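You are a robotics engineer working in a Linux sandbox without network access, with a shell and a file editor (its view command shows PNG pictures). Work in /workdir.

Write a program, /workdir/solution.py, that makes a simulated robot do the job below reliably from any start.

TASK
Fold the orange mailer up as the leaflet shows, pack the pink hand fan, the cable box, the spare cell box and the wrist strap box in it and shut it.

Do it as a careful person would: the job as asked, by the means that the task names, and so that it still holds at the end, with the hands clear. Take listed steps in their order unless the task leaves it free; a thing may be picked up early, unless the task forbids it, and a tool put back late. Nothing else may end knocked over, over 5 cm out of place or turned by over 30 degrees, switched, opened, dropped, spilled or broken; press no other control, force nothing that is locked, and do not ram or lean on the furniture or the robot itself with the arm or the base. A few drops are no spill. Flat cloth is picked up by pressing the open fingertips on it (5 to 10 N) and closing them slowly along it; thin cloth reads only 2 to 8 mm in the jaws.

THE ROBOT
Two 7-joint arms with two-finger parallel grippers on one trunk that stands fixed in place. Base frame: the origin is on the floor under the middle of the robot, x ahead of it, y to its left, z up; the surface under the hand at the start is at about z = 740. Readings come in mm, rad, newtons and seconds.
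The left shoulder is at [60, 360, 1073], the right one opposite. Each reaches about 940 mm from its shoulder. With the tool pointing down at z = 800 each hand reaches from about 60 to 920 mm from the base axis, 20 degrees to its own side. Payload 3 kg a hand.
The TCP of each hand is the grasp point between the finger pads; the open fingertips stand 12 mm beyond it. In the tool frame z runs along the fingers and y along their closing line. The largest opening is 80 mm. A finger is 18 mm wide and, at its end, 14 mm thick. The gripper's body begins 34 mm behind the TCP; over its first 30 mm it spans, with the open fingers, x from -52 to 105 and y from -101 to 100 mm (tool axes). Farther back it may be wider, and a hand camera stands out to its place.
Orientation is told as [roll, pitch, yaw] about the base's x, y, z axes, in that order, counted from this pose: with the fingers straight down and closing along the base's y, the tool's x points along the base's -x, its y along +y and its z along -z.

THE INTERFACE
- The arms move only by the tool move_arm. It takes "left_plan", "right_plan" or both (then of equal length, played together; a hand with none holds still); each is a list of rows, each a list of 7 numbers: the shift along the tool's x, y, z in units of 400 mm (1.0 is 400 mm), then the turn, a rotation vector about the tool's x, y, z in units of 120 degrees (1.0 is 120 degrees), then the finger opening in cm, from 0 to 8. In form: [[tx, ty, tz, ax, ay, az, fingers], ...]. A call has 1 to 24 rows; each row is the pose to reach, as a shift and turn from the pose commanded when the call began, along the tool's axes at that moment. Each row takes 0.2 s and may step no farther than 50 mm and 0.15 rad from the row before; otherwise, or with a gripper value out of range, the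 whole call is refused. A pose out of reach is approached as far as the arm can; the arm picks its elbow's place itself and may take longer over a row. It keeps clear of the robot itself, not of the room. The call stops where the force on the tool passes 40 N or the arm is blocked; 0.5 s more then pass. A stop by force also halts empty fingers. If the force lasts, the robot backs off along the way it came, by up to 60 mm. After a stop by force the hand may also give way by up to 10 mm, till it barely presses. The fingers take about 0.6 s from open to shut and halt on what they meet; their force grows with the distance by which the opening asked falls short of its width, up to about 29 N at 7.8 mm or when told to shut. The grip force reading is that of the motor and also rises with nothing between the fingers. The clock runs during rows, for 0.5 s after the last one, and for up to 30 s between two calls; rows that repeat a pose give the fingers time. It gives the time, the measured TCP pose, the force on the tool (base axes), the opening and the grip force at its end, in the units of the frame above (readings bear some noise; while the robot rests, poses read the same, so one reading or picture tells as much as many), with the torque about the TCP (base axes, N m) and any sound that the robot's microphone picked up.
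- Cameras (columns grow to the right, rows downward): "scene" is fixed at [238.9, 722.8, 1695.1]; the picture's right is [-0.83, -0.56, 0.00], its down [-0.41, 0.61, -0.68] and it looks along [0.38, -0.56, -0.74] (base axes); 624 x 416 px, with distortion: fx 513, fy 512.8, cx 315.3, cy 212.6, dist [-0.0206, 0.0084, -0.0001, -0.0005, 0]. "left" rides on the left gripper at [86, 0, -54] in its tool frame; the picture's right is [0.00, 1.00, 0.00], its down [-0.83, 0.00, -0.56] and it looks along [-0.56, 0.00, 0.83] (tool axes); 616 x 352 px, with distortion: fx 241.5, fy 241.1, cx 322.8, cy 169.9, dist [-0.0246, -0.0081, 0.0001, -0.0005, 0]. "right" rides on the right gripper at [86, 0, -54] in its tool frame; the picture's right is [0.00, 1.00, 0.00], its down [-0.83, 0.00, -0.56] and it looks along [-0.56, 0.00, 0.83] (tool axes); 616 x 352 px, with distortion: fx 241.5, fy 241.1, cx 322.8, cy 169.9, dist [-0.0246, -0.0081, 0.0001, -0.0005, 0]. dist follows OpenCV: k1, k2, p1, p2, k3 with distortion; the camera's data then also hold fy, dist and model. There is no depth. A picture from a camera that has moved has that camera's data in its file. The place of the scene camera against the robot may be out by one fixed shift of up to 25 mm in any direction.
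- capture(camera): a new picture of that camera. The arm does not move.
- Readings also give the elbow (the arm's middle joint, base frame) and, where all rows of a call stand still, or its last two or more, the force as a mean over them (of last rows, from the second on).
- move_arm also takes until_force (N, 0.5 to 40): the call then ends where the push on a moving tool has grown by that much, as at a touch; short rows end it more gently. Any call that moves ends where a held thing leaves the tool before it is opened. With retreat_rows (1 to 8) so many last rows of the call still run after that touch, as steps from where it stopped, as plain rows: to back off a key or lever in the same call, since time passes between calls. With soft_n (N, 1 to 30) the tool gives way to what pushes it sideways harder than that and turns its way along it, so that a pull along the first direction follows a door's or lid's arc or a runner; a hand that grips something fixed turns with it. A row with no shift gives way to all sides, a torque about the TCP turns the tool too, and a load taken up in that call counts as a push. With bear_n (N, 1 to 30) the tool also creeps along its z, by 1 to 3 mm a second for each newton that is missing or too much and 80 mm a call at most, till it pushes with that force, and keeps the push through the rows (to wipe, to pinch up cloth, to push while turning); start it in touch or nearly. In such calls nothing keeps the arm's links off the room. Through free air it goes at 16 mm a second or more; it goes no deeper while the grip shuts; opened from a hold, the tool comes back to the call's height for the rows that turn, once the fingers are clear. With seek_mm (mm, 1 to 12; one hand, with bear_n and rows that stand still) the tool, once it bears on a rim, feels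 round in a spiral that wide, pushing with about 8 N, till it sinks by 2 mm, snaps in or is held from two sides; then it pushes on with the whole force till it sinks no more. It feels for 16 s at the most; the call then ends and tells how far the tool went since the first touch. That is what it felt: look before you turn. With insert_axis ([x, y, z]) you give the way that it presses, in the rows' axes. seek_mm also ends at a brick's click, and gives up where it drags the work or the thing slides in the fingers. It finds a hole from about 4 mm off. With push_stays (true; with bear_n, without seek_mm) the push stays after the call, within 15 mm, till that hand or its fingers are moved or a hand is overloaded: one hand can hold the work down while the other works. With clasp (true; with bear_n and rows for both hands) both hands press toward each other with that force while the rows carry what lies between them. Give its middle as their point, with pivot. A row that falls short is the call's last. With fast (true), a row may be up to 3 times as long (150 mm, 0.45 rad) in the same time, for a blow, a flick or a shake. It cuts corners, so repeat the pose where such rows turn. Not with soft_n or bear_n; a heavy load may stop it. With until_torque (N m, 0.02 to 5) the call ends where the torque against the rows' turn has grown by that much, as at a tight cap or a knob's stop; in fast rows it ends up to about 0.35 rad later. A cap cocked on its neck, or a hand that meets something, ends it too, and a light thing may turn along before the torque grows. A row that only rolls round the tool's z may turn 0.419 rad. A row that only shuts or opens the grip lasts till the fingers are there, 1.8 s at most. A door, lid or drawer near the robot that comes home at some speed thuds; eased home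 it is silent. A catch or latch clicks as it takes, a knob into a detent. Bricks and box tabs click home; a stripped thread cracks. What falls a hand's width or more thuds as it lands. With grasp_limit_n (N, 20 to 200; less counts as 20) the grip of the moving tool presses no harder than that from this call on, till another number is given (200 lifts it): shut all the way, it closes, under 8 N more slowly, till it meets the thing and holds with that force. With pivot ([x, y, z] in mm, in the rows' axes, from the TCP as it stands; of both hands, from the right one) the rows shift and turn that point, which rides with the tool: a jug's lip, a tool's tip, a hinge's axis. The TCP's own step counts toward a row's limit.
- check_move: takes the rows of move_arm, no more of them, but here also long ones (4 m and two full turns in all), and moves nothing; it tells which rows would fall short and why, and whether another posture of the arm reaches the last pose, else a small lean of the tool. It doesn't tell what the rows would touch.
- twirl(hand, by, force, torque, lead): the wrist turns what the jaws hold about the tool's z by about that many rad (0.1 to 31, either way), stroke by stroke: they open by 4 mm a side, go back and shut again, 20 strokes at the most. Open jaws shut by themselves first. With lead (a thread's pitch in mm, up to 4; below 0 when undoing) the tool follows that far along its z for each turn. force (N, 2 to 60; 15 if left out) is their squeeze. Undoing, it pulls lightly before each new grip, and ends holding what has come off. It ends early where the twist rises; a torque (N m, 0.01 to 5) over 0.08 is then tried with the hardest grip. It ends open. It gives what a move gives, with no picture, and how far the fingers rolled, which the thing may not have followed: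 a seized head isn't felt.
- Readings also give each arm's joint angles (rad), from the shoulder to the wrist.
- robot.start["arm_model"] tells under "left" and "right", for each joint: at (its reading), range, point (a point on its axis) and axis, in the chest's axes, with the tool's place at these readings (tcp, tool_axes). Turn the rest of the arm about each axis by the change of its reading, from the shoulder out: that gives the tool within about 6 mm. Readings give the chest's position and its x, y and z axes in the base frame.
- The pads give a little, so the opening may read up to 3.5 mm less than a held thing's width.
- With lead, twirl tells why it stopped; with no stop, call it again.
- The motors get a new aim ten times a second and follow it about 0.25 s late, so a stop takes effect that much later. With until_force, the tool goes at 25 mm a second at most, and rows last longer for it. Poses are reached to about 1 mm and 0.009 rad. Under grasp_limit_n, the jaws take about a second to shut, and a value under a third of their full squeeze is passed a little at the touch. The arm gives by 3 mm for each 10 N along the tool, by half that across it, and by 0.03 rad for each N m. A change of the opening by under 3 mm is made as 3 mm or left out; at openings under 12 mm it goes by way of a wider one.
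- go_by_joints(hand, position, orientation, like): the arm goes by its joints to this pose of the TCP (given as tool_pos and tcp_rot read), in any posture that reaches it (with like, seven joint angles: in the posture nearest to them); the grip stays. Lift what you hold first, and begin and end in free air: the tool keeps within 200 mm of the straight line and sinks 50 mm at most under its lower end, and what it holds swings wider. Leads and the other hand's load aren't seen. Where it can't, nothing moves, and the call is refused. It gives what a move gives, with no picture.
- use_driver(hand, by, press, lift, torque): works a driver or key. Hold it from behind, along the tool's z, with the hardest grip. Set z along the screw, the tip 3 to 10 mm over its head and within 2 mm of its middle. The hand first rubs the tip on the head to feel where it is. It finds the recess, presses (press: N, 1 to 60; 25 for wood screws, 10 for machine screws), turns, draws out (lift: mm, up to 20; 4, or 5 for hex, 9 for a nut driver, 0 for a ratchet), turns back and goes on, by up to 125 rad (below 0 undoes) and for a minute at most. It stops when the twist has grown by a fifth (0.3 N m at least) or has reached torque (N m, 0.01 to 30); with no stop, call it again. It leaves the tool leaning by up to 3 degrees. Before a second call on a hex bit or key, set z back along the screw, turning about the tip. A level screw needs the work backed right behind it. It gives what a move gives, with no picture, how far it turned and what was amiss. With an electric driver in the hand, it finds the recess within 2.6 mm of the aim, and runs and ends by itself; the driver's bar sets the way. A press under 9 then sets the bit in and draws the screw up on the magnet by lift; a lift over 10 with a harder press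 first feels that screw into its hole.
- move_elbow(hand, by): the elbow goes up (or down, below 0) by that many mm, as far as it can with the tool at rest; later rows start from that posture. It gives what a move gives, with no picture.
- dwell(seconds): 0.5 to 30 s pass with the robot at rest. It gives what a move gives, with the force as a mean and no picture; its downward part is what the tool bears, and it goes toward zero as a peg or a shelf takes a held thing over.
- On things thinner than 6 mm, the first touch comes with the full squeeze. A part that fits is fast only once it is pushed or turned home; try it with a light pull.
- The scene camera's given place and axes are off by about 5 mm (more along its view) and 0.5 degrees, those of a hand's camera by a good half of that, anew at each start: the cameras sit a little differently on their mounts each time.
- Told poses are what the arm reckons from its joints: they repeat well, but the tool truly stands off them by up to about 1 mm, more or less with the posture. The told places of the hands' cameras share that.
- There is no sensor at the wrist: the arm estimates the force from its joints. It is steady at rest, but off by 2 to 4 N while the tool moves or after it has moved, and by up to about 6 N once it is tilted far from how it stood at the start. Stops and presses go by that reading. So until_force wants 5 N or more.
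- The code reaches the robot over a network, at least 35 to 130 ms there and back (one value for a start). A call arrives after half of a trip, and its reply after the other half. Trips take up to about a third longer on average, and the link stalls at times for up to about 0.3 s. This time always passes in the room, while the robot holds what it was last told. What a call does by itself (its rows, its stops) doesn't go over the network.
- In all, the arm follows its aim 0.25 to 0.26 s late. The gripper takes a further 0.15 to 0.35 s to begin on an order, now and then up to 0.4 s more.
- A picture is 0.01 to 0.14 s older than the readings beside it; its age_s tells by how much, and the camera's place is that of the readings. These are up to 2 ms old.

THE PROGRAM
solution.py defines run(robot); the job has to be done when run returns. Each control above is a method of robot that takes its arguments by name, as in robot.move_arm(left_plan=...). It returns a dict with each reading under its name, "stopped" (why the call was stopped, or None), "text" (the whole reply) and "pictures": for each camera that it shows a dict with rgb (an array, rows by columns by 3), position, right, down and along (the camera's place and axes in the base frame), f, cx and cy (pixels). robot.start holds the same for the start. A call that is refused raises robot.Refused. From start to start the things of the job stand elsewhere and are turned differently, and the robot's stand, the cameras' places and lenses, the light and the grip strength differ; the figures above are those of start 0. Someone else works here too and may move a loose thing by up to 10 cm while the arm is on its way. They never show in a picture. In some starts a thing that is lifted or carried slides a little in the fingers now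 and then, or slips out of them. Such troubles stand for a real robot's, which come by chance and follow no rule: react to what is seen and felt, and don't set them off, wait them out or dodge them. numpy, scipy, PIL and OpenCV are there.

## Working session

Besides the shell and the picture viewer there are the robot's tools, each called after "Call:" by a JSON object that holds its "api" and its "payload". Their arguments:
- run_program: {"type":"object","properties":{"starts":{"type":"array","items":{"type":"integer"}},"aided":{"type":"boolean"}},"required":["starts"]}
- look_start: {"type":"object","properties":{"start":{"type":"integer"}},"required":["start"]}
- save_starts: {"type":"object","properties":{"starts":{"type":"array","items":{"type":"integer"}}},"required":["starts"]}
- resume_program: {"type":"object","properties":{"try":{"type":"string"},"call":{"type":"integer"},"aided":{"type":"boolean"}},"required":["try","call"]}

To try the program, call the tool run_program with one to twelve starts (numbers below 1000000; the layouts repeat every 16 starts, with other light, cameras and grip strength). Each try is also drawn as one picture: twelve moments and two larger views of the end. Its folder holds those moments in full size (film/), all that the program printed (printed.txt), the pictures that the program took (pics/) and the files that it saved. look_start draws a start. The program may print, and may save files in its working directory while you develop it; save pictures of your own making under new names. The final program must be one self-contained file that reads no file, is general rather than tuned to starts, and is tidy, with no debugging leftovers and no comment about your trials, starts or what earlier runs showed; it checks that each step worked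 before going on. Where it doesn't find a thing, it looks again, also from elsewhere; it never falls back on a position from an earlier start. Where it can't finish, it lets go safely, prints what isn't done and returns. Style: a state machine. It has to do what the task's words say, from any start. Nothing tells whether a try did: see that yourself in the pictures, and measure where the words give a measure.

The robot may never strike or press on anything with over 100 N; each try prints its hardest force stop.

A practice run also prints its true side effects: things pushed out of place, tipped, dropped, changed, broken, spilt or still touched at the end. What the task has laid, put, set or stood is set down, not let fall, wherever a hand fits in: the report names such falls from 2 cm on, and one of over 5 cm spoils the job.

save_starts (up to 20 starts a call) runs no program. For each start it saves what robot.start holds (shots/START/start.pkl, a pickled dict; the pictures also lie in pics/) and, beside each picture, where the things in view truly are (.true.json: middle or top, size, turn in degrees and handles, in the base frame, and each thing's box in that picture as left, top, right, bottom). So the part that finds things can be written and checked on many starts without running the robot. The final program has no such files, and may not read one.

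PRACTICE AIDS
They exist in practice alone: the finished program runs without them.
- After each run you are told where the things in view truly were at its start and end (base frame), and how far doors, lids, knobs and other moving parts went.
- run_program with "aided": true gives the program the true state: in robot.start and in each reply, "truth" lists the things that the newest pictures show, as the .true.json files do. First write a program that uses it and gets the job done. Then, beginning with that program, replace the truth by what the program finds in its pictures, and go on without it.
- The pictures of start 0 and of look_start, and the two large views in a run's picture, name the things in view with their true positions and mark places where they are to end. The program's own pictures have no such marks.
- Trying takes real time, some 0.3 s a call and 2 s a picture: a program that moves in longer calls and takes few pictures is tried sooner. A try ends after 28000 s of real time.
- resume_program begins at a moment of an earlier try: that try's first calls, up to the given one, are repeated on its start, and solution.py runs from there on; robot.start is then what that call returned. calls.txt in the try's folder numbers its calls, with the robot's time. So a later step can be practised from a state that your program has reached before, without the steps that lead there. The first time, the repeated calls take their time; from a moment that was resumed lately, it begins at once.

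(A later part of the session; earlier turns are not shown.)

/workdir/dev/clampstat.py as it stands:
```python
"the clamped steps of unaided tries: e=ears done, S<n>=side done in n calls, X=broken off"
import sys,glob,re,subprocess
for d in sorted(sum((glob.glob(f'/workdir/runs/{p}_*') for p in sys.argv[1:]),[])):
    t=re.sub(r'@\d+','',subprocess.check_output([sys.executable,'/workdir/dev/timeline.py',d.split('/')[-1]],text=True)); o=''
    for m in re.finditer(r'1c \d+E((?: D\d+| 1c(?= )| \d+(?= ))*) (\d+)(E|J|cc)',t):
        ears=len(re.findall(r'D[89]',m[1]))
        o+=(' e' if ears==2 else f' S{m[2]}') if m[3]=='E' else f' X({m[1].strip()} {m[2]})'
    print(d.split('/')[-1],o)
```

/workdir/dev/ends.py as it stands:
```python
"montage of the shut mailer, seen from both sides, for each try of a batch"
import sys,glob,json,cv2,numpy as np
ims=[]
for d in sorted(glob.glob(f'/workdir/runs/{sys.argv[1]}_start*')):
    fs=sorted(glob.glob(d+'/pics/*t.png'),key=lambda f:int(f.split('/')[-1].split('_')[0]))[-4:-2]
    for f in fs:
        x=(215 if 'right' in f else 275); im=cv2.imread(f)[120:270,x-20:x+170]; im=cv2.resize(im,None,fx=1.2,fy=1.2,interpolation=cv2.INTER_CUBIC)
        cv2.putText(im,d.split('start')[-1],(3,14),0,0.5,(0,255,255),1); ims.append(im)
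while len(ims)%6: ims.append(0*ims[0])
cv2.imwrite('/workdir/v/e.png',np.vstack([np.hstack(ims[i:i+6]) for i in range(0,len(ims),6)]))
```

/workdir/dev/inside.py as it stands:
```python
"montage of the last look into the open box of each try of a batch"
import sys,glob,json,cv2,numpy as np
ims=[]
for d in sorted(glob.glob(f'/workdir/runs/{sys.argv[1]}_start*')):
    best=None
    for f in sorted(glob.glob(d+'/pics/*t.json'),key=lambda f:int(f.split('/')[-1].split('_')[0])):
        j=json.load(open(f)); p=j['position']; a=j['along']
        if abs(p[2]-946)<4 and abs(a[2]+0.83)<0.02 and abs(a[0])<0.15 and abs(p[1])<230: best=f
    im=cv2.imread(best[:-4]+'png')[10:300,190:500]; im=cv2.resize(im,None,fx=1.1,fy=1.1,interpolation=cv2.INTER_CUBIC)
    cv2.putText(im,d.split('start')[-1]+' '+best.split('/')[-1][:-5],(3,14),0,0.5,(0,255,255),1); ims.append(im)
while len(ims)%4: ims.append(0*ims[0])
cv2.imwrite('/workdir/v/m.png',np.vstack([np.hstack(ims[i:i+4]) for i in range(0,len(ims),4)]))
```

```bash
cd /workdir; python dev/inside.py 106; python dev/ends.py 106; ls runs/106_start329 | head; cat runs/106_start329/printed.txt
```

```text
calls.txt
film
film.png
pics
printed.txt
solution.py
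Backing off: stopped in row 2 (left hand): the force on the tool passed its limit at 40 N (the readings are from after the stop); the commanded pose is now the measured one
Backing off: stopped in row 6 (right hand): the held thing left the tool; the commanded pose is now the measured one
Backing off: stopped in row 6 (right hand): the held thing left the tool; the commanded pose is now the measured one
Backing off: the hand can't get at the spare cell box
Backing off: stopped in row 5 (right hand): the held thing left the tool; the commanded pose is now the measured one
Backing off: stopped in row 6 (right hand): the held thing left the tool; the commanded pose is now the measured one
Backing off: stopped in row 13 (right hand): the held thing left the tool; the commanded pose is now the measured one
Backing off: stopped in row 9 (left hand): the force on the tool passed its limit at 40 N (the readings are from after the stop); the commanded pose is now the measured one
```

View /workdir/v/m.png

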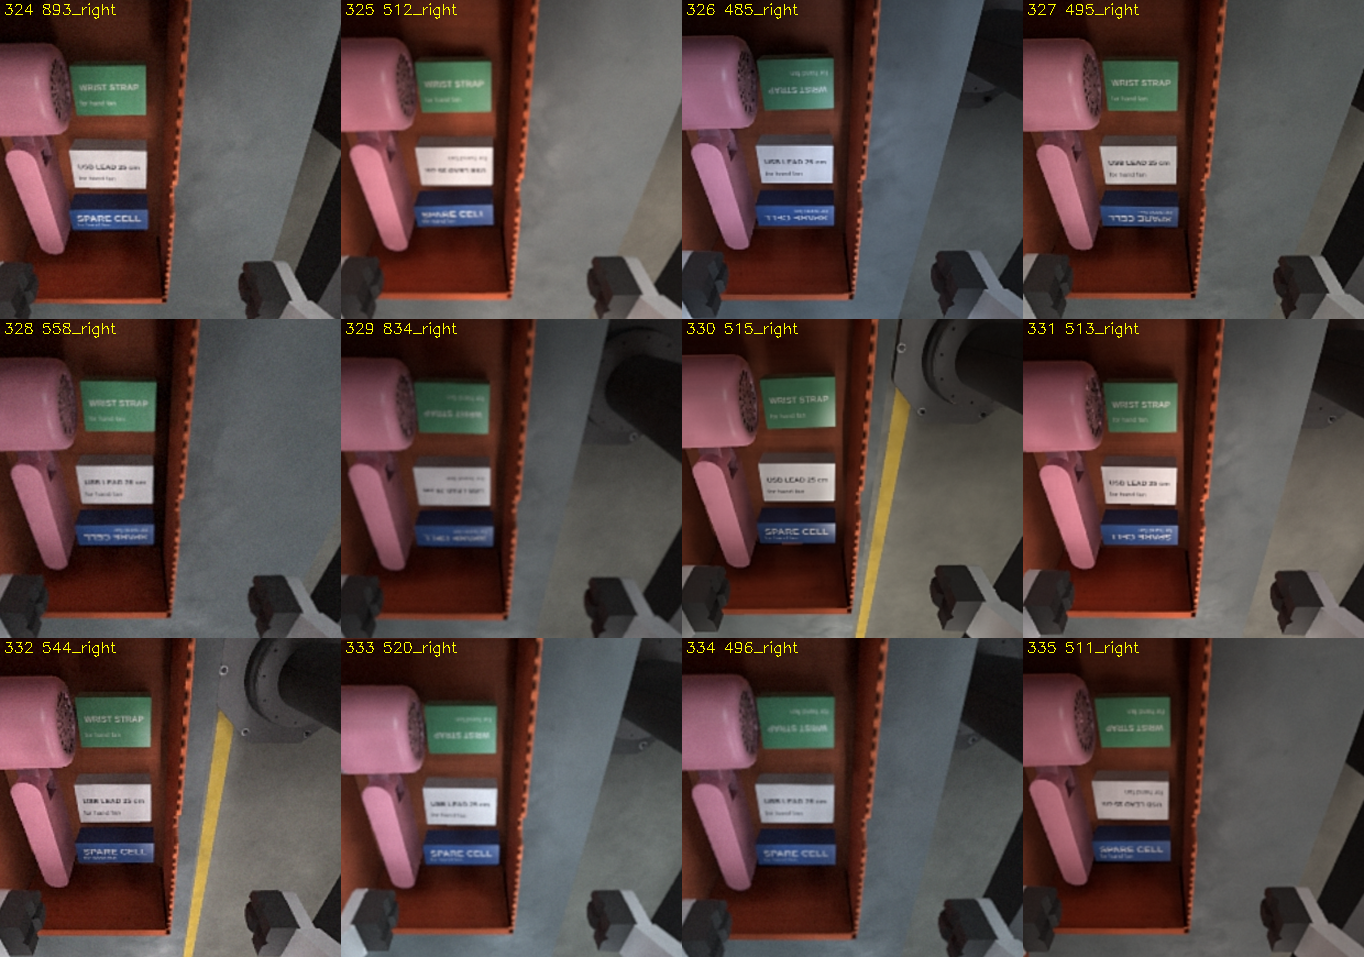

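View /workdir/v/e.png

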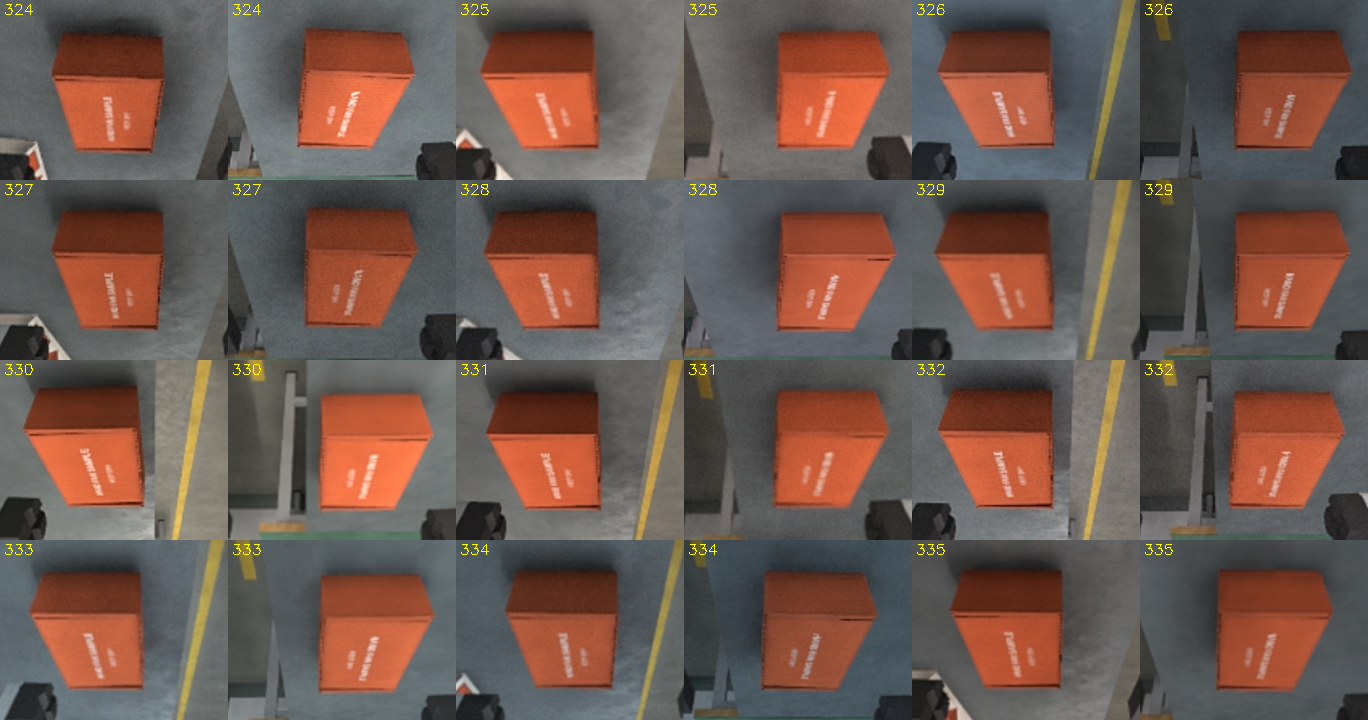

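```bash
cd /workdir; cat dev/timeline.py; python dev/clampstat.py 106; grep -n -i "stop" runs/106_start324/calls.txt | cut -c1-260 | head -40
```

```text
"compact timeline of a try's calls: n moves, captures (c), dwells (D secs), joints (J), elbow (E)"
import sys
L=[l.split() for l in open(f'/workdir/runs/{sys.argv[1]}/calls.txt')]
lo,hi=(int(sys.argv[2]),int(sys.argv[3])) if len(sys.argv)>2 else (0,10**6)
o='';m=0;t=0
for n,tt,_,name in L:
    n=int(n);d=float(tt)-t;t=float(tt)
    if not lo<=n<=hi: continue
    if name=='move_arm': m+=1;continue
    if m:o+=f' {m}';m=0
    o+={'capture':'c','go_by_joints':'J','move_elbow':f'E@{n}','dwell':f' D{d:.0f}@{n}'}[name]
print(o)
106_start324  e e S55 X(10 D3 1c 13) X( 11) X( 17) X( 11) X( 11) X( 11) S68
106_start325  e e S32 S28
106_start326  e e S28 S36
106_start327  e e S30 S36
106_start328  e e S33 S38
106_start329  e e S53 S56
106_start330  e e S33 S31
106_start331  e e S38 S30
106_start332  e e S28 S38
106_start333  e e S38 S38
106_start334  e e S36 S36
106_start335  e e S36 S43
```

```bash
cd /workdir && cat dev/motion.py dev/fold.py
```

```text
import re
from contextlib import suppress

import numpy as np
from scipy.spatial.transform import Rotation

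HANDS = ("left", "right")
SIDES = (1, -1)
MIRROR = {"left": -1, "right": 1}
ROWS = 22                                    # per call, which keeps its turn under half a circle
TABLE_Z = 740.0
TIP = 12.0                                   # fingertips beyond the TCP
SHOULDER = {"left": np.array([60.0, 360.0]), "right": np.array([60.0, -360.0])}
TOOL_DOWN = np.diag([-1.0, 1.0, -1.0])
UP = np.array([0.0, 0.0, 1.0])


class StepFailed(Exception):
    """A step did not have its effect; the state machine decides what follows."""


class OutOfReach(StepFailed):
    """An arm could not follow its rows in the posture that it has."""


def sind(a):
    return np.sin(np.radians(a))


def cosd(a):
    return np.cos(np.radians(a))


def vec(*v):
    return np.array(v, float)


def unit(v):
    return np.asarray(v, float) / np.linalg.norm(v)


def turn(axis, degrees):
    return Rotation.from_rotvec(unit(axis) * np.radians(degrees)).as_matrix()


def wrap(degrees, period=360.0):
    return (degrees + period / 2) % period - period / 2


def sweep(a, b, step):
    """Values from a (left out) to b, no farther apart than step."""
    return np.linspace(a, b, max(1, int(np.ceil(abs(b - a) / step))) + 1)[1:]


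class Pose:
    """A TCP pose in the base frame, with the opening of the jaws in mm."""

    def __init__(self, p, R, gap):
        self.p, self.R, self.gap = np.array(p, float), R, float(gap)

    def moved(self, shift):
        return Pose(self.p + shift, self.R, self.gap)

    def opened(self, gap):
        return Pose(self.p, self.R, gap)

    def turned(self, axis, degrees):
        return Pose(self.p, self.R @ turn(axis, degrees), self.gap)

    def at_height(self, z):
        return self.moved(UP * (TABLE_Z + z - self.p[2]))


def toward_shoulder(hand, pose):
    return np.r_[unit(SHOULDER[hand] - pose.p[:2]), 0]


def spare_reach(hand, pose):
    """How much farther, in mm, the arm could stretch at this pose."""
    wrist = pose.p - 210 * pose.R[:, 2] - np.r_[SHOULDER[hand], 1073.0]
    along = wrist @ pose.R[:, 2]
    return 715 - np.hypot(np.sqrt(wrist @ wrist - along ** 2) - 88, along)


def twist(hand, pose):
    """How far the camera has turned outward from facing the robot, within the wrist's range."""
    return 75 + wrap(MIRROR[hand] * np.degrees(np.arctan2(-pose.R[1, 0], -pose.R[0, 0])) - 75)


def turn_between(hand, a, b):
    """The rotation vector from one pose to another, the long way round where the wrist needs it."""
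    short, change = Rotation.from_matrix(a.R.T @ b.R).as_rotvec(), twist(hand, b) - twist(hand, a)
    if abs(change) > 150 and change * MIRROR[hand] * (a.R @ short)[2] < 0:
        return short - 2 * np.pi * unit(short)
    return short


def comfortable(hand, pose, spare):
    """Whether a pose with the fingers roughly down leaves the arm stretch, room and wrist twist."""
    wrist = (pose.p - 210 * pose.R[:, 2])[:2] - SHOULDER[hand]
    bearing = MIRROR[hand] * np.degrees(np.arctan2(wrist[1], wrist[0]))
    yaw, radius = twist(hand, pose), np.linalg.norm(wrist)
    bent_back = np.degrees(np.arccos(min(1, -pose.R[2, 2]))) * (pose.R[:2, 2] @ wrist > 0)
    return (spare_reach(hand, pose) > spare and radius > 303 + spare / 2 and wrist[0] > 170 + spare
            and bent_back < radius / 10 - 3 and -80 < yaw < 252 and -105 < yaw - bearing < 195)


class Frame:
    """A frame on the table top. With side -1 it is mirrored, so that one
    description of a fold serves both halves of the mailer and both hands."""

    def __init__(self, x, y, yaw, side=1):
        self.x, self.y, self.yaw, self.side = x, y, yaw, side
        self.origin = vec(x, y, TABLE_Z)
        self.axes = turn(UP, yaw) @ np.diag([side, 1.0, 1.0])
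        self.worker, self.helper = HANDS[::-side]

    def on(self, side):
        return Frame(self.x, self.y, self.yaw, side)

    def point(self, p):
        return self.origin + np.asarray(p, float) @ self.axes.T

    def direction(self, d):
        return self.axes @ np.asarray(d, float)

    def local(self, p):
        return (np.asarray(p, float) - self.origin) @ self.axes

    def pose(self, p, fingers, camera, gap, across=0.0, along=TIP):
        """The pose whose tool point (0, across, along) lies at p."""
        z = unit(self.direction(fingers))
        x = self.direction(camera)
        x = unit(x - z * (x @ z))
        R = np.column_stack([x, np.cross(z, x), z])
        return Pose(self.point(p) - R @ vec(0, self.side * across, along), R, gap)


class Arms:
    """Absolute moves of both arms on top of the robot's relative rows."""

    def __init__(self, robot):
        self.robot, self.reading = robot, robot.start
        self.aim = {hand: self.pose(hand) for hand in HANDS}
        self.clicks = 0
        self.trails = {}                     # the way that each loaded hand has come

    def pose(self, hand):
        R = Rotation.from_euler("xyz", self.reading[hand + "_tcp_rot"]).as_matrix() @ TOOL_DOWN
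        return Pose(self.reading[hand + "_tool_pos"], R, np.clip(self.gap(hand), 0, 80))

    def gap(self, hand):
        return self.reading[hand + "_grip_width"]

    def force(self, hand):
        return np.array(self.reading[hand + "_contact_force"])

    def holds(self, hand):
        return self.reading[hand + "_grasp_force"] > 3.5 and self.gap(hand) > self.aim[hand].gap + 1

    def go(self, hand, path, **options):
        return self.together({hand: path}, **options)

    def together(self, paths, step=40.0, swing=0.14, **options):
        """Lead hands through their waypoints in step; step and swing bound one row."""
        paths = {h: p if isinstance(p, list) else [p] for h, p in paths.items()}
        rows = {h: [self.aim[h]] for h in paths}
        for i in range(max(map(len, paths.values()))):
            legs = {h: (rows[h][-1], p[min(i, len(p) - 1)]) for h, p in paths.items()}
            turns = {h: turn_between(h, a, b) for h, (a, b) in legs.items()}
            count = max(max(np.linalg.norm(b.p - a.p) / step, np.linalg.norm(turns[h]) / swing)
                        for h, (a, b) in legs.items())
            for t in sweep(0, 1, 1 / max(count, 1)):
                for h, (a, b) in legs.items():
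                    R = a.R @ Rotation.from_rotvec(turns[h] * t).as_matrix()
                    rows[h].append(Pose(a.p + (b.p - a.p) * t, R, b.gap))
        for first in range(1, max(map(len, rows.values())), ROWS):
            aims = dict(self.aim)
            stop = self._play({h: r[first:first + ROWS] for h, r in rows.items()}, options)
            row = re.search(r"row (\d+)", stop or "")
            done = first + (int(row.group(1)) if row else 1 if stop else ROWS)
            for hand, trail in self.trails.items():
                trail += rows.get(hand, [])[first:done - bool(stop)]
            if stop and "held thing" in stop and not self.trails:
                rest = {h: rows[h][min(done, len(rows[h]) - 1):] if h in rows else [aims[h]] for h in HANDS}
                self.together({h: way[0] for h, way in rest.items()}, min(step, 2), swing, **options)
                return self.together(rest, step, swing, **options)
            if stop:
                raise (OutOfReach if "out of reach" in stop else StepFailed)(stop)

    def _play(self, rows, options):
        plans = {}
        for hand, poses in rows.items():
            a = self.aim[hand]
            plans[hand + "_plan"] = [
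                np.r_[a.R.T @ (b.p - a.p) / 400,
                      Rotation.from_matrix(a.R.T @ b.R).as_rotvec() / np.radians(120),
                      b.gap / 10].tolist() for b in poses]
        self._take(self.robot.move_arm(**plans, **options))
        self.aim.update({hand: poses[-1] for hand, poses in rows.items()})
        if self.reading["stopped"]:
            self._settle(HANDS)
            return self.reading["stopped"]
        short = re.findall(r"(left|right) hand out of reach\D*(\d+)", self.reading["text"])
        if any(np.linalg.norm(self.pose(hand).p - self.aim[hand].p) > 9 or int(row) < len(rows[hand]) for hand, row in short):
            self.aim.update({hand: poses[int(short[0][1]) - 1] for hand, poses in rows.items()})
            self._settle([hand for hand, _ in short])
            return f"row {short[0][1]} was out of reach"

    def _take(self, reading):
        self.reading = reading
        self.clicks += sum(line.count("click") for line in re.findall(r"heard:.*", reading["text"]))

    def _settle(self, hands):
        for hand in hands:
            self.aim[hand] = self.pose(hand).opened(self.aim[hand].gap)

    def unwind(self, hand, pose):
        """If the arm has wound itself round, come to this pose in the plain posture. A long way
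        by the joints swings the hand wide, so it is made high above all that is on the table."""
        if self._winding(hand) > 1:
            with suppress(StepFailed, self.robot.Refused):
                self.go(hand, self.aim[hand].at_height(390))
                self._go_by_joints(hand, pose.at_height(390))
                self.go(hand, pose)
        if self._winding(hand) >= 0.3 or np.linalg.norm(self.aim[hand].p - pose.p) >= 1:
            self._go_by_joints(hand, pose)

    def _winding(self, hand):
        """How far the upper arm has turned from the plain posture, in which the elbow stands a little outward."""
        return abs(self.reading[hand + "_joint angles"][2] - 0.3)

    def _go_by_joints(self, hand, pose):
        rot = Rotation.from_matrix(pose.R @ TOOL_DOWN).as_euler("xyz")
        bearing = MIRROR[hand] * np.arctan2(*(pose.p[:2] - SHOULDER[hand])[::-1])
        like = [bearing - 0.3, 0.0, 0.3, 2.4, 0.4, 0.9, bearing - np.radians(twist(hand, pose))]
        self._take(self.robot.go_by_joints(hand=hand, position=pose.p.tolist(), orientation=rot.tolist(), like=like))
        self.aim[hand] = pose.opened(self.aim[hand].gap)

    def swing_elbow(self, hand, by):
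        """Lower an elbow that stands outward, which takes the forearm away from the other one, or raise it."""
        if np.prod(self.reading[hand + "_joint angles"][1:3]) > 0:
            self._take(self.robot.move_elbow(hand=hand, by=by))

    def jaws(self, hand, gap):
        self.go(hand, self.aim[hand].opened(gap))

    def release(self, hand, gap=30):
        """Open, and twist a little so that no card clings to a pad."""
        free = self.aim[hand].opened(gap)
        self.go(hand, free)
        self.go(hand, [free.turned(UP, 10), free.turned(UP, 10), free])

    def wait(self, seconds):
        while seconds >= 0.5:
            self._take(self.robot.dwell(seconds=min(seconds, 30)))
            seconds -= 30

    def press(self, hand, touch, depth):
        """Ease down on a level surface met at the pose touch, and aim depth mm into it."""
        self.go(hand, touch.moved(6 * UP), step=14)
        self.bear_down(hand, touch, depth)
        if self.force(hand)[2] > 26:
            self.go(hand, self.aim[hand].moved(UP * (self.force(hand)[2] - 23) / 3))

    def still_presses(self, hand):
        """A jolt can make a hand give way without a word, so a lost press is first renewed."""
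        if self.force(hand)[2] < 8:
            aim = self.aim[hand]
            self._settle([hand])
            self.go(hand, aim, step=2)
        return self.force(hand)[2] >= 8

    def bear_down(self, hand, touch, depth):
        """The arm gives way outward as it presses, so its aim is also drawn toward the shoulder."""
        self.go(hand, [touch, touch.moved((0.37 * toward_shoulder(hand, touch) - UP) * depth)], step=2)

    def rise(self, height):
        self.together({hand: aim.at_height(max(height, aim.p[2] - TABLE_Z)) for hand, aim in self.aim.items()}, step=25)

    def draw_out(self, hand):
        """Open and pull back along the fingers; tells whether that went. A hand whose way is barred edges aside."""
        self.jaws(hand, max(self.pose(hand).gap, min(self.gap(hand) + 16, 50)))
        fingers = self.aim[hand].R[:, 2]
        with suppress(OutOfReach):
            self.go(hand, self.aim[hand].moved(10 * UP - fingers * (140 if fingers[2] > -0.5 else 45)), step=10)
            return True
        with suppress(OutOfReach):
            self.go(hand, self.aim[hand].moved(3 * UP + 20 * toward_shoulder(hand, self.aim[hand])), step=10)
        return False

    def back_off(self):
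        """Put back what is carried, let go and draw the hands out of the work, the one that presses last."""
        trails, self.trails = self.trails, {}
        for hand, trail in trails.items():
            if self.holds(hand):             # after a stop the robot may have gone part of the way back by itself
                way = trail[::-1]
                self.go(hand, way[np.argmin([np.linalg.norm(pose.p - self.aim[hand].p) for pose in way]):], step=12)
        at_work = sorted(HANDS, key=lambda hand: self.force(hand)[2])
        for _ in range(3):
            at_work = [hand for hand in at_work if not self.draw_out(hand)]
        self.rise(300)

    def true_aims(self):
        """In free air each hand stands where it is told to, whatever stops have done to its aim."""
        self._settle([hand for hand in HANDS if np.linalg.norm(self.pose(hand).p - self.aim[hand].p) > 2.5])
from functools import partial
from contextlib import suppress
from model import *
# ---------------------------------------------------------------- folding
# Poses are given in the mailer's frame, mirrored so that X points to the working hand.
# Card springs back by almost half, so each crease is bent well past square and held.

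OUT, REAR = vec(1, 0, 0), vec(0, 1, 0)
WALL, RIM = 76.5, 78.2                       # heights of the front and the side walls
DOUBLE_WALL = 9.4


def leaning(toward, degrees):
    """A finger direction, tipped from straight down."""
    return toward * sind(degrees) - UP * cosd(degrees)


def upright(frame, p, camera=-REAR, gap=80):
    return frame.pose(p, -UP, camera, gap)


def pin_pose(frame, spot, toward, lean, gap):
    """Fingertips on the flat blank, the hand leaning away from the work."""
    return frame.pose((*spot, CARD + 9 * sind(lean)), leaning(toward, lean), -toward, gap)


class Rake:
    """Both fingers side by side, swinging a panel about its crease with their flanks."""

    GAP = 50

    def __init__(self, frame, crease, inward, length):
        self.frame, self.crease, self.inward, self.length = frame, vec(*crease, 0), inward, length

    def pose(self, u, z, lean=0.0, skew=0.0, roll=0.0):
        """The leading edge of the tips lies u inside the crease and z over the table."""
        Q = turn(UP, skew) @ turn(self.inward, -roll) @ turn(np.cross(self.inward, UP), lean)
        ahead = Q @ self.inward
        return self.frame.pose(self.crease + self.inward * u + UP * z - 9 * ahead, Q @ -UP, -ahead, self.GAP)

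    def at(self, angle, lean, depth, push):
        """The pose that holds the panel at this angle, the tips depth mm past its free edge."""
< truncated lines 349-485 >
        arms.release(worker, 50)
        scene.mailer.update(back=62, tuck=2)
        angle = 62
        arms.go(worker, upright(frame, (0, 203, 263), OUT, 50))
    arms.go(worker, [behind(305, angle - 4.5, 0, 0), behind(270, angle - 7, 0, 0)])
    arms.go(worker, [behind(np.interp(a, [60, 110], [258, 250]), a, np.interp(a, [70, 120], [0, 80]),
                            np.interp(a, [60, 125], [0, 16])) for a in sweep(angle - 7, 125, 6)])
    arms.go(worker, [behind(r, 125, 80, 16) for r in sweep(250, 66, 20)] + [at_root(a) for a in sweep(125, 150, 3)])
    arms.wait(12)
    arms.go(worker, [at_root(a) for a in sweep(150, 125, 5)] + [behind(r, 125, 80, 16) for r in sweep(66, 250, 25)]
            + [behind(250, a, 80, np.interp(a, [90, 125], [0, 16])) for a in sweep(125, 78, 6)])
    arms.together({worker: [arms.aim[worker].moved(60 * UP), upright(frame, (250, 60, 300), OUT)],
                   helper: [pin.moved(frame.direction((-20, 0, 30))), pin.moved(frame.direction((-90, 0, 110)))]})


def clamp_pose(frame, lift, gap):
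    """The helper's hold on the front wall: in the jaws, its top edge under the palm."""
    return frame.pose((-84.5, -69, WALL - 43 + lift), leaning(OUT, 7), -OUT, gap)


def take_clamp(scene, frame):
    arms, helper = scene.arms, frame.helper
    arms.go(helper, [upright(frame, (-240, -75, 170), -OUT, 50), clamp_pose(frame, 70, 50)])
    scene.confirm(frame.worker)
    arms.go(helper, clamp_pose(frame, 12, 50), step=12)
    arms.swing_elbow(helper, -26)
    arms.jaws(helper, 14)
    arms.go(helper, clamp_pose(frame, 1, 14), step=3)
    arms.jaws(helper, 0)
    if not 1.5 < arms.gap(helper) < 6:
        raise StepFailed("the front wall is not in the jaws")
    arms.bear_down(helper, clamp_pose(frame, 0, 0), 9)


def drop_clamp(arms, frame):
    arms.jaws(frame.helper, 30)
    arms.go(frame.helper, clamp_pose(frame, 6, 30))
    arms.release(frame.helper)
    arms.swing_elbow(frame.helper, 60)
    arms.go(frame.helper, [clamp_pose(frame, 70, 30), upright(frame, (-240, -75, 170), -OUT, 30)])


def ear_pose(frame, end, angle, slack=0.0):
    """The inner face of one finger on an ear; end is 1 for the back ear and -1 for the front."""
    def along(a):
        return vec(cosd(a), -end * sind(a), 0)

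    heading = np.clip(angle, -18 if end > 0 else 35, 90)
    roll = np.interp(angle, [0, 20, 45, 80, 120], [27, 22, 16, 15, 13] if end > 0 else [0, 0, 0, 0, 10])
    gap = np.interp(angle, [0, 40, 90], [80, 80, 18] if end > 0 else [48, 36, 18])
    radius = np.interp(angle, [0, 35, 90, 125], [47 if end > 0 else 54, 47, 46, 53])
    Q = turn(OUT, np.interp(angle, [0, 30], [0, 7]) * (end > 0)) @ turn(REAR, roll)
    spot = vec(110, end * 71, 42) + radius * along(angle) + (CARD / 2 + slack) * along(angle - 90) + 9 * along(heading)
    return frame.pose(spot - gap / 2 * Q @ along(heading - 90), Q @ -UP, Q @ along(heading) * end, gap)


def fold_ears(scene, frame):
    """Turn the two ears of one side in, the back one first."""
    arms, worker = scene.arms, frame.worker
    take_clamp(scene, frame)
    for end, angle, slack, approach in ((1, -18, 16, [(40, 0, 60), (40, 0, 0)]), (-1, 0, 26, [(0, 0, 45)])):
        start = ear_pose(frame, end, angle, slack)
        arms.go(worker, [start.moved(frame.direction(shift)) for shift in approach] + [start], step=25)
        arms.go(worker, [ear_pose(frame, end, a) for a in sweep(angle - 5, 146, 8)], step=13)
        arms.wait(8)
        arms.go(worker, [ear_pose(frame, end, a) for a in sweep(146, 72, 10)] + [ear_pose(frame, end, 72).moved(45 * UP)])
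    arms.go(worker, upright(frame, (240, -60, 130), gap=30))
    drop_clamp(arms, frame)


def nudge_back_wall(arms, frame):
    """A back wall that leans holds its ears up in the way of the side walls, so it is nudged upright."""
    hand, aside = frame.worker, upright(frame, (250, 60, 320), OUT, 0)
    with suppress(OutOfReach):
        arms.go(hand, [aside, behind_pose(frame, 330, 72, 0, 0), behind_pose(frame, 258, 65, 0, 0)])
        arms.go(hand, [behind_pose(frame, 258, a, 0, 0) for a in (*sweep(65, 97, 4), 97, 97, *sweep(97, 78, 3))])
    arms.go(hand, [arms.aim[hand].at_height(330), aside, upright(frame, (300, -20, 220), OUT, 50)])


def side_pose(frame, x, z, gap, roll=0.0, pitch=5.0):
    """The jaws across a side wall, with the inner corner of the outer fingertip at x, z."""
    Q = turn(OUT, pitch) @ turn(REAR, roll)
    return frame.pose(vec(x, 0, z) - Q @ OUT * gap / 2, Q @ -UP, Q @ -REAR, gap)


def latch_side(arms, frame):
    """Pinch the rolled wall upright and press it down with the palm. Tells whether its tabs clicked."""
    worker, clicks = frame.worker, arms.clicks
    pinch = side_pose(frame, 114.7, 36.5, DOUBLE_WALL)

    def press(gap):
        """Rocking lets the pinched wall slide between the pads."""
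        arms.jaws(worker, gap)
        arms.bear_down(worker, pinch.opened(gap).moved(frame.direction(OUT)), 11)
        arms.go(worker, [arms.aim[worker].turned(REAR, a) for a in (2.5, -2.5, 2.5, -2.5, 0)], swing=0.03)

    # The box jerks as the wall snaps in, so the helper gives it play.
    loose = clamp_pose(frame, 7, 6.5).moved(frame.direction(1.5 * REAR))
    arms.go(frame.helper, clamp_pose(frame, 1, 0), step=3)
    arms.jaws(frame.helper, loose.gap)
    for gap in (8.5, 7.5, 9.2, 8, 9.2, 7, 8.5, 9.4):
        with suppress(StepFailed):           # the wall is still in the jaws, so the work can go on
            arms.go(frame.helper, loose, step=4)
            for _ in range(3):
                arms.go(worker, [pinch.opened(4)] * 5, step=2)
                if arms.gap(worker) < DOUBLE_WALL + 0.3:
                    break
                arms.jaws(worker, arms.gap(worker) + 5)
            press(gap)
            if arms.clicks > clicks:         # the tabs click on entering their slots; this seats them
                press(DOUBLE_WALL)
        if arms.clicks > clicks:
            return True
    return False


def fold_side(scene, frame):
    """Raise a side wall, roll it over the ears and press its tabs home. Tells whether they clicked."""
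    arms, worker = scene.arms, frame.worker
    rake, hand = Rake(frame, (113.2, 0), -OUT, 155), partial(side_pose, frame)

    def raked(angle):
        return rake.at(angle, np.interp(angle, [4, 15, 40], [10, 25, 36]), np.interp(angle, [4, 20, 35], [5, 23, 28]), 4)

    def raising(angle):
        return hand(113.2 + 151 * cosd(angle) - np.interp(angle, [20, 80], [5, 2]), 151 * sind(angle) - 20.5,
                    np.interp(angle, [30, 70], [80, 45]), np.interp(angle, [20, 80], [14, 10]), np.interp(angle, [20, 80], [0, 5]))

    def on_inner_wall(bend, distance):
        rim = vec(113.2 - 6.6 * sind(bend / 2), 76.7 + 6.6 * cosd(bend / 2))
        return rim + distance * vec(-sind(bend), cosd(bend)) + CARD / 2 * vec(cosd(bend), sind(bend))

    def astride(inner_x, z, outer_x, roll):
        gap = (outer_x - inner_x) / cosd(roll)
        return hand(outer_x, z - gap * sind(roll), gap, roll)

    def rolling(bend):
        distance = min(np.interp(bend, [80, 130], [52, 62]), 41 / max(sind(bend - 90), 0.1))
        return astride(*on_inner_wall(bend, distance), np.interp(bend, [78, 95, 110], [134, 130, 115.5]),
                       np.interp(bend, [100, 135], [10, 0]))

    take_clamp(scene, frame)
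    if not scene.latched:
        nudge_back_wall(arms, frame)
    creases = [(name, frame.side) for name in SIDE_WALL[:3]]

    def edge_height():
        return np.dot((75.2, 6.6, 73.7), sind(np.cumsum([scene.mailer[name] for name in creases])))

    curl = scene.mailer[creases[1]] + scene.mailer[creases[2]]
    if edge_height() < 42 and curl < 60:
        arms.go(worker, rake.hover(40))
        if edge_height() < 13:
            felt = rake.walk_under(arms, push=6, lean=10)
        else:
            felt = np.zeros(3)
            arms.go(worker, rake.pose(-165, 5, 10), step=6)
        arms.go(worker, [raked(a).moved(felt) for a in (*sweep(4, 24, 2.5), *sweep(24, 58, 5))])
        arms.wait(2)
        arms.go(worker, [raked(a).moved(felt) for a in sweep(58, 15, 8)] + [rake.pose(-175, 40), rake.pose(-175, 100)])
        scene.glance(worker, dict(zip(creases, (19, 6, 7))))
        if edge_height() < 42:
            raise StepFailed("the side wall has not risen")
    if curl < 60:
        arms.go(worker, [hand(285, 100, 80, 14, 0), hand(285, 35, 80, 14, 0)])
        arms.go(worker, [raising(a) for a in sweep(20, 95, 5)])
        arms.go(worker, [hand(*on_inner_wall(bend, 44), 34, 10) for bend in sweep(15, 88, 7)])
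        x, z = on_inner_wall(88, 44)
        arms.go(worker, hand(x, z, 0, 10))
        arms.go(worker, [astride(x + 3 + t * (54 - x), z + 16, x + 3 + t * (131 - x), 10) for t in np.linspace(0, 1, 7)])
        arms.go(worker, [rolling(bend) for bend in sweep(76, 112, 4)])
    else:
        arms.go(worker, [hand(215, 130, 80, 40), hand(200, 48, 80, 40)], step=25)
        arms.go(worker, [hand(114.7 + 64 * cosd(a), max(48, 64 * sind(a)), 80, 40) for a in sweep(30, 90, 6)], step=8)
    arms.go(worker, [rolling(bend) for bend in (*sweep(108, 136, 4), *sweep(136, 156, 2.5))], step=8)
    arms.go(worker, hand(115, 36, 18), step=3)
    latched = latch_side(arms, frame)
    arms.go(worker, hand(114.7, 40, 7.5).opened(36), step=5)
    arms.release(worker, 36)
    arms.go(worker, [arms.aim[worker].moved(70 * UP), upright(frame, (280, -30, 150), gap=36)])
    drop_clamp(arms, frame)
    return latched


def fold_wing(scene, frame):
    """Poke a wing of the upright lid forward while the helper's palm holds the box down."""
    arms, worker, helper = scene.arms, frame.worker, frame.helper

    def poking(angle, slack=0.0):
        x = 102.3 + 48 * cosd(angle) + CARD / 2 * sind(angle)
        y = 69 - 48 * sind(angle) + CARD / 2 * cosd(angle) + slack + np.interp(angle, [80, 100], [14, 0])
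        gap = max(0, 73 - y)
        return frame.pose((x, y + gap / 2, 157), leaning(-OUT, 78), -UP, gap)

    out, aside = frame.direction(OUT), upright(frame, (280, 0, 170), OUT, 0)
    way = [upright(frame, p) for p in ((-290, -50, 130), (-2, -87, WALL + 29), (-2, -84, WALL - 31))]
    arms.together({helper: way[:2], worker: [aside, poking(0, 18).moved(50 * out)]})
    scene.confirm(helper)
    arms.together({helper: way[2], worker: poking(0, 18)}, step=15)
    arms.press(helper, upright(frame, (-2, -81, WALL - 46)), 10)
    arms.go(worker, [poking(a) for a in sweep(-5, 146, 6)])
    arms.wait(10)
    arms.go(worker, [poking(a) for a in sweep(146, 100, 10)] + [poking(100).moved(100 * out)])
    arms.together({worker: aside, helper: way[1::-1]})


def ray(slope):
    """The direction of a lid that rises at this slope from its hinge."""
    return vec(0, -cosd(slope), sind(slope))


def ridge(slope, x=-25):
    """A point on the crease between lid and tuck."""
    return vec(x, 69, WALL) + 134.7 * ray(slope)


def hold_box(scene, frame):
    """Lay the helper's fingertips on a side wall, just outside the lid's swing. Returns the way back."""
    arms, helper = scene.arms, frame.helper
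    hold = frame.pose((-109.5 - scene.hold_trim, -5, RIM + 9), leaning(OUT, 82), UP, 80)
    way = [upright(frame, (-300, -20, 200)), upright(frame, (-280, 0, 170), OUT), hold.moved(frame.direction((-60, 0, 40)))]
    arms.go(helper, way)
    scene.confirm(frame.worker)
    arms.go(helper, [hold.moved(frame.direction((-20, 0, 15))), hold.moved(12 * UP)], step=15)
    arms.press(helper, hold, 10)
    return way[::-1]


def reopen_lid(scene, frame):
    """Lift a lid whose tuck has missed the box, with a finger under the tuck."""
    arms, worker = scene.arms, frame.worker

    def under_tuck(slope, x=76):
        return frame.pose(ridge(slope, x) + 5 * ray(slope) + 46 * ray(slope - 90), leaning(-OUT, 78), UP, 0)

    way_back, slope = hold_box(scene, frame), max(90 - scene.mailer["lid"], 25)
    way = [upright(frame, (300, -20, 200), gap=0), upright(frame, (280, 0, 200), -OUT, 0)]
    arms.go(worker, [*way, under_tuck(slope, 150)])
    arms.go(worker, under_tuck(slope), step=10)
    arms.go(worker, [under_tuck(a) for a in sweep(slope, 112, 4)])
    arms.wait(6)
    arms.go(worker, [under_tuck(a) for a in sweep(112, 60, 6)] + [under_tuck(60, 170)], step=20)
    arms.together({worker: way[::-1], frame.helper: way_back})


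def shut_lid(scene, frame):
    """Crease the tuck, lower the lid, steer the tuck in behind the front wall and press the lid home."""
    arms, worker, helper = scene.arms, frame.worker, frame.helper

    def fork(tuck, gap, radius=27):
        return frame.pose(ridge(slope) + radius * ray(slope - tuck), -ray(slope - tuck), OUT, gap)

    def lowering(slope):
        spot = ridge(slope) - np.interp(slope, [30, 80], [21, 12]) * ray(slope) + CARD / 2 * ray(slope + 90)
        return frame.pose(spot, leaning(-REAR, np.interp(slope, [30, 80], [30, 8])), OUT, 0, across=14)

    def astride(slope, tuck, gap=None):
        """One fingertip on the lid and the other on the tuck."""
        on_lid = ridge(slope) - 35 * ray(slope) + CARD / 2 * ray(slope + 90)
        span = ridge(slope) + 44 * ray(slope - tuck) + CARD / 2 * ray(slope - tuck + 90) - on_lid
        gap = gap or np.linalg.norm(span)
        return frame.pose(on_lid, np.cross(OUT, span), OUT, gap, across=-gap / 2)

    def check_hold():
        if not arms.still_presses(helper):
            scene.hold_trim = max(scene.hold_trim - 2, -4)
            raise StepFailed("the box is no longer held")

    slope, tuck = 90 - scene.mailer["lid"], scene.mailer["tuck"]
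    way_back = hold_box(scene, frame)
    if slope > 80 and tuck < 35:
        arms.go(worker, [upright(frame, (260, 60, 315), OUT), fork(tuck, 80, 95)])
        arms.go(worker, fork(tuck, 80), step=15)
        arms.jaws(worker, 5)
        arms.go(worker, [fork(a, 5) for a in sweep(tuck, 100, 5)])
        arms.wait(8)
        arms.go(worker, [fork(a, 5) for a in sweep(100, 58, 7)])
        arms.jaws(worker, 30)
        arms.go(worker, [fork(58, 30, 90), fork(20, 30, 90)])
    arms.go(worker, [lowering(slope + 10).moved(40 * UP), lowering(slope + 10)])
    check_hold()
    try:
        arms.go(worker, [lowering(a) for a in sweep(slope + 10, 30, 4)], until_force=20)
    except StepFailed:                       # a wing has come down on the helper's fingers
        scene.hold_trim = min(scene.hold_trim + 2, 4)
        raise
    arms.jaws(worker, 78)
    check_hold()
    arms.go(worker, [astride(30, 0, 78), astride(35, 40)], step=12)
    arms.go(worker, [astride(35, a) for a in sweep(40, 112, 4.5)])
    check_hold()
    arms.go(worker, [astride(a, 112) for a in sweep(35, 25, 1.5)])
    arms.go(worker, [astride(24, a) for a in sweep(112, 50, 8)])
    arms.go(worker, [astride(a, 2 * a, 70) for a in sweep(24, 1, 1.5)])
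    arms.go(worker, arms.aim[worker].moved(-9 * UP), step=1.5)
    arms.wait(12)
    arms.go(worker, arms.aim[worker].moved(30 * UP), step=5)
    arms.together({worker: arms.aim[worker].moved(80 * UP), helper: way_back})
```

```bash
cd /workdir && cmp solution.py dev/old/solution_105.py && echo same; python dev/timeline.py 106_start324; cat dev/job.py
```

```text
same
 1cc 1cc 1cc 1J 1J 1J 1cc 3c 1c 10cc 1c 18cc 1c 17cc 1c 18J 2cc 1c 18cc 1c 12 D13@141 3J 1cc 3c 1c 9J 1cc 1c 12J 1J 1cc 1c 13JJ 1J 1cc 1c 9 D4@221 3J 1J 2cc 1c 9J 1J 1cc 1c 7JJ 1cc 1c 7 D4@272 7 D13@280 3cc 1J 1cc 1c 1E@294 7 D9@302 3 D9@306 6E@313 2cc 2J 1J 1cc 1c 1E@329 7 D9@337 3 D9@341 6E@348 2cc 2J 1J 1J 1J 1cc 1c 1E@368 13 D3@382 1c 55E@440 2cc 1JJ 1cc 1c 1E@454 10 D3@465 1c 13J 1JJ 1cc 1J 1cc 1c 1E@496 11J 1J 1cc 1J 1cc 1c 1E@522 17J 1JJ 1cc 2cc 1c 1E@554 11J 1J 1cc 1J 1cc 1c 1E@580 11J 2cc 1J 1cc 1c 1E@605 11J 1J 1cc 1J 1cc 1c 1E@631 68E@700 2cc 2J 1J 1J 1J 1cc 3c 1c 8 D1@731 4c 2cc 2cc 6c 2cc 2cc 3c 1c 12c 2cc 2cc 3c 1c 12c 2cc 2cc 3c 1c 12c 2cc 1J 1cc 1c 5 D11@849 3cc 1J 1cc 1c 6 D11@868 3cc 1J 1cc 2c 8 D9@890 12 D13@903 4cc 1J 1cc
from contextlib import suppress
from collections import Counter
from functools import partial
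from pack import *
# ---------------------------------------------------------------- the state machine


class Job:
    """Each state is a method that returns the next one. After every piece of hand work
    comes `check`, which looks at the mailer, and `choose`, which goes by what was seen."""

    TRIES = 12

    def __init__(self, robot):
        self.arms = Arms(robot)
        self.scene = Scene(self.arms)
        self.station = None
        self.expected, self.tries = {}, Counter()

    def run(self, state):
        while state:
            try:
                state = state()
            except (StepFailed, self.arms.robot.Refused) as trouble:
                print("Backing off:", trouble)
                state = self.recover

    def attempt(self, state, subject, *details):
        self.tries[state, subject] += 1
        return partial(state, subject, *details) if self.tries[state, subject] <= self.TRIES else self.give_up

    def with_room(self, zone, frames, *work):
        """That piece of work, or first the clearing away of goods that lie in its zone."""
        for name in Planner(self.scene).in_the_way(zone, frames):
            return self.attempt(self.clear_away, name, [(zone, frames)])
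        return self.attempt(*work)

    def astray(self):
        """Whether the mailer needs bringing to the station; once a wing is in, its handle is out of reach."""
        mailer = self.scene.mailer
        packing = len(self.scene.latched) == 2 and self.scene.goods
        mark, play, spin = (250 * REAR, 15, 9) if mailer["back"] < 35 else (MIDDLE, 130 if packing else 45, 14)
        shift = np.linalg.norm(mailer.frame().point(mark) - self.station.point(mark))
        wings_in = max(mailer["wing", side] for side in SIDES) > 30
        return not wings_in and (shift > play or abs(wrap(mailer["yaw"] - self.station.yaw)) > spin)

    def survey(self):
        self.scene.survey()
        self.station = Planner(self.scene).station()
        return self.check

    def check(self):
        self.scene.track(self.expected)
        self.expected = {}
        return self.choose

    def choose(self):
        scene, mailer = self.scene, self.scene.mailer
        if scene.missing():
            return self.attempt(self.search_goods, len(scene.packed))
        planner = Planner(scene)
        flat = [flap for flap in FLAPS if mailer[flap.name] < flap.enough and mailer["back"] < 35]
        for leeway, flap, side in product((ENOUGH, *SCANT) if len(flat) == 2 else (ENOUGH,), flat, SIDES):
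            if planner.can_fold(flap, mailer.frame(side), leeway):
                return self.with_room(flap_zone(mailer, flap), [mailer.frame()], self.raise_flap, flap, side)
        if flat or self.astray():
            goals = planner.place_to_fold(flat[0], self.station) if flat else [self.station]
            handles = [flap for flap in FLAPS if flap not in flat] if mailer["back"] < 35 else FLAPS[:1]
            flap, camera, frames = planner.route(handles, goals)
            return self.with_room(slide_zone(mailer, flap), frames, self.move_mailer, flap, camera, frames)
        ears = [s for s in SIDES if min(mailer["front ear", s], mailer["back ear", s]) < 55 and mailer["outer", s] < 15]
        if mailer["back"] < 77 and len(ears) == 2:
            return self.with_room(STATION_ZONE, [self.station], self.raise_back, self.station.side)
        for side in ears:
            return self.attempt(self.turn_ears, side)
        for side in set(SIDES) - scene.latched:
            return self.attempt(self.lock_side, side)
        for name, good in scene.packed.items():
            if isinstance(good, Fan) and len(scene.packed) == 1 and mailer.frame().local(good.frame().origin)[1] < 20:
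                return self.attempt(self.stow_fan, name)
        grips = {name: planner.grip(name)[1] for name in GOODS if name in scene.goods}
        for name, grip in grips.items():
            if grip:
                return self.attempt(self.pack, name) if grip.packs else self.attempt(self.clear_away, name, [])
        if grips:
            hemmed_in = [name for name in grips if planner.distance(name, mailer.frame()) < 70]
            return self.attempt(self.move_mailer, *planner.way_aside(hemmed_in[0])) if hemmed_in else self.give_up
        if mailer["lid"] > 83:
            return None
        for side in SIDES:
            if mailer["wing", side] < 68 and mailer["lid"] < 20:
                return self.attempt(self.turn_wing, side)
        slope = 90 - mailer["lid"]
        if slope < 50 and (ridge(slope) + 68.6 * ray(slope - mailer["tuck"]))[1] < -80:
            return self.attempt(self.reopen, self.station.side)
        return self.attempt(self.shut, self.station.side)

    def search_goods(self, _):
        scene = self.scene
        if len(scene.latched) == 2:
            self.arms.go("right", upright(scene.mailer.frame(), (270, -50, 200), OUT))
            look_inside(scene, "right")
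        scene.find_goods(scene.wide_views())
        return self.check

    def clear_away(self, name, claims):
        mailer = self.scene.mailer
        park(self.scene, name, claims + [(card_zone(mailer), [mailer.frame()]), (STATION_ZONE, [self.station])])
        return self.check

    def raise_flap(self, flap, side):
        self.expected = {flap.name: flap.enough + 10}
        flap.fold(self.scene, self.scene.mailer.frame(side), retry=self.tries[self.raise_flap, flap] - 1)
        return self.check

    def move_mailer(self, flap, camera, frames):
        slide(self.scene, flap, camera, frames)
        return self.check

    def raise_back(self, side):
        self.expected = {"back": 85, "lid": 1, "tuck": 3}
        fold_back_wall(self.scene, self.scene.mailer.frame(side))
        return self.check

    def turn_ears(self, side):
        fold_ears(self.scene, self.scene.mailer.frame(side))
        self.expected = {("back ear", side): 79, ("front ear", side): 79}
        return self.check

    def lock_side(self, side):
        self.expected = {(name, side): 90 for name in SIDE_WALL}
        if fold_side(self.scene, self.scene.mailer.frame(side)):
            self.scene.latched.add(side)
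        return self.check

    def pack(self, name):
        put_in = pack_fan if isinstance(GOODS[name], Fan) else pack_carton
        look_inside(self.scene, put_in(self.scene, name))
        return self.check

    def stow_fan(self, name):
        look_inside(self.scene, push_fan_back(self.scene, self.scene.packed[name]))
        return self.check

    def turn_wing(self, side):
        self.expected = {("wing", side): 82}
        fold_wing(self.scene, self.scene.mailer.frame(side))
        return self.check

    def shut(self, side):
        self.expected = {"lid": 90, "tuck": 90, ("wing", 1): 90, ("wing", -1): 90}
        shut_lid(self.scene, self.scene.mailer.frame(side))
        return self.check

    def reopen(self, side):
        self.expected = {"lid": 8}
        reopen_lid(self.scene, self.scene.mailer.frame(side))
        return self.check

    def recover(self):
        self.tries[self.recover] += 1
        if self.tries[self.recover] > 5 * self.TRIES:
            return self.give_up
        self.arms.back_off()
        self.scene.rest()
        return self.check if self.scene.mailer else self.survey

    def give_up(self):
        scene, undone = self.scene, []
        if len(scene.latched) < 2:
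            undone.append("the mailer is not folded up")
        undone += [f"the {name} is not packed" for name in GOODS if name not in scene.packed]
        print("Not done:", ", ".join(undone + ["the mailer is not shut"]))
        with suppress(StepFailed, self.arms.robot.Refused):
            self.arms.back_off()


def run(robot):
    job = Job(robot)
    job.run(job.survey)
```

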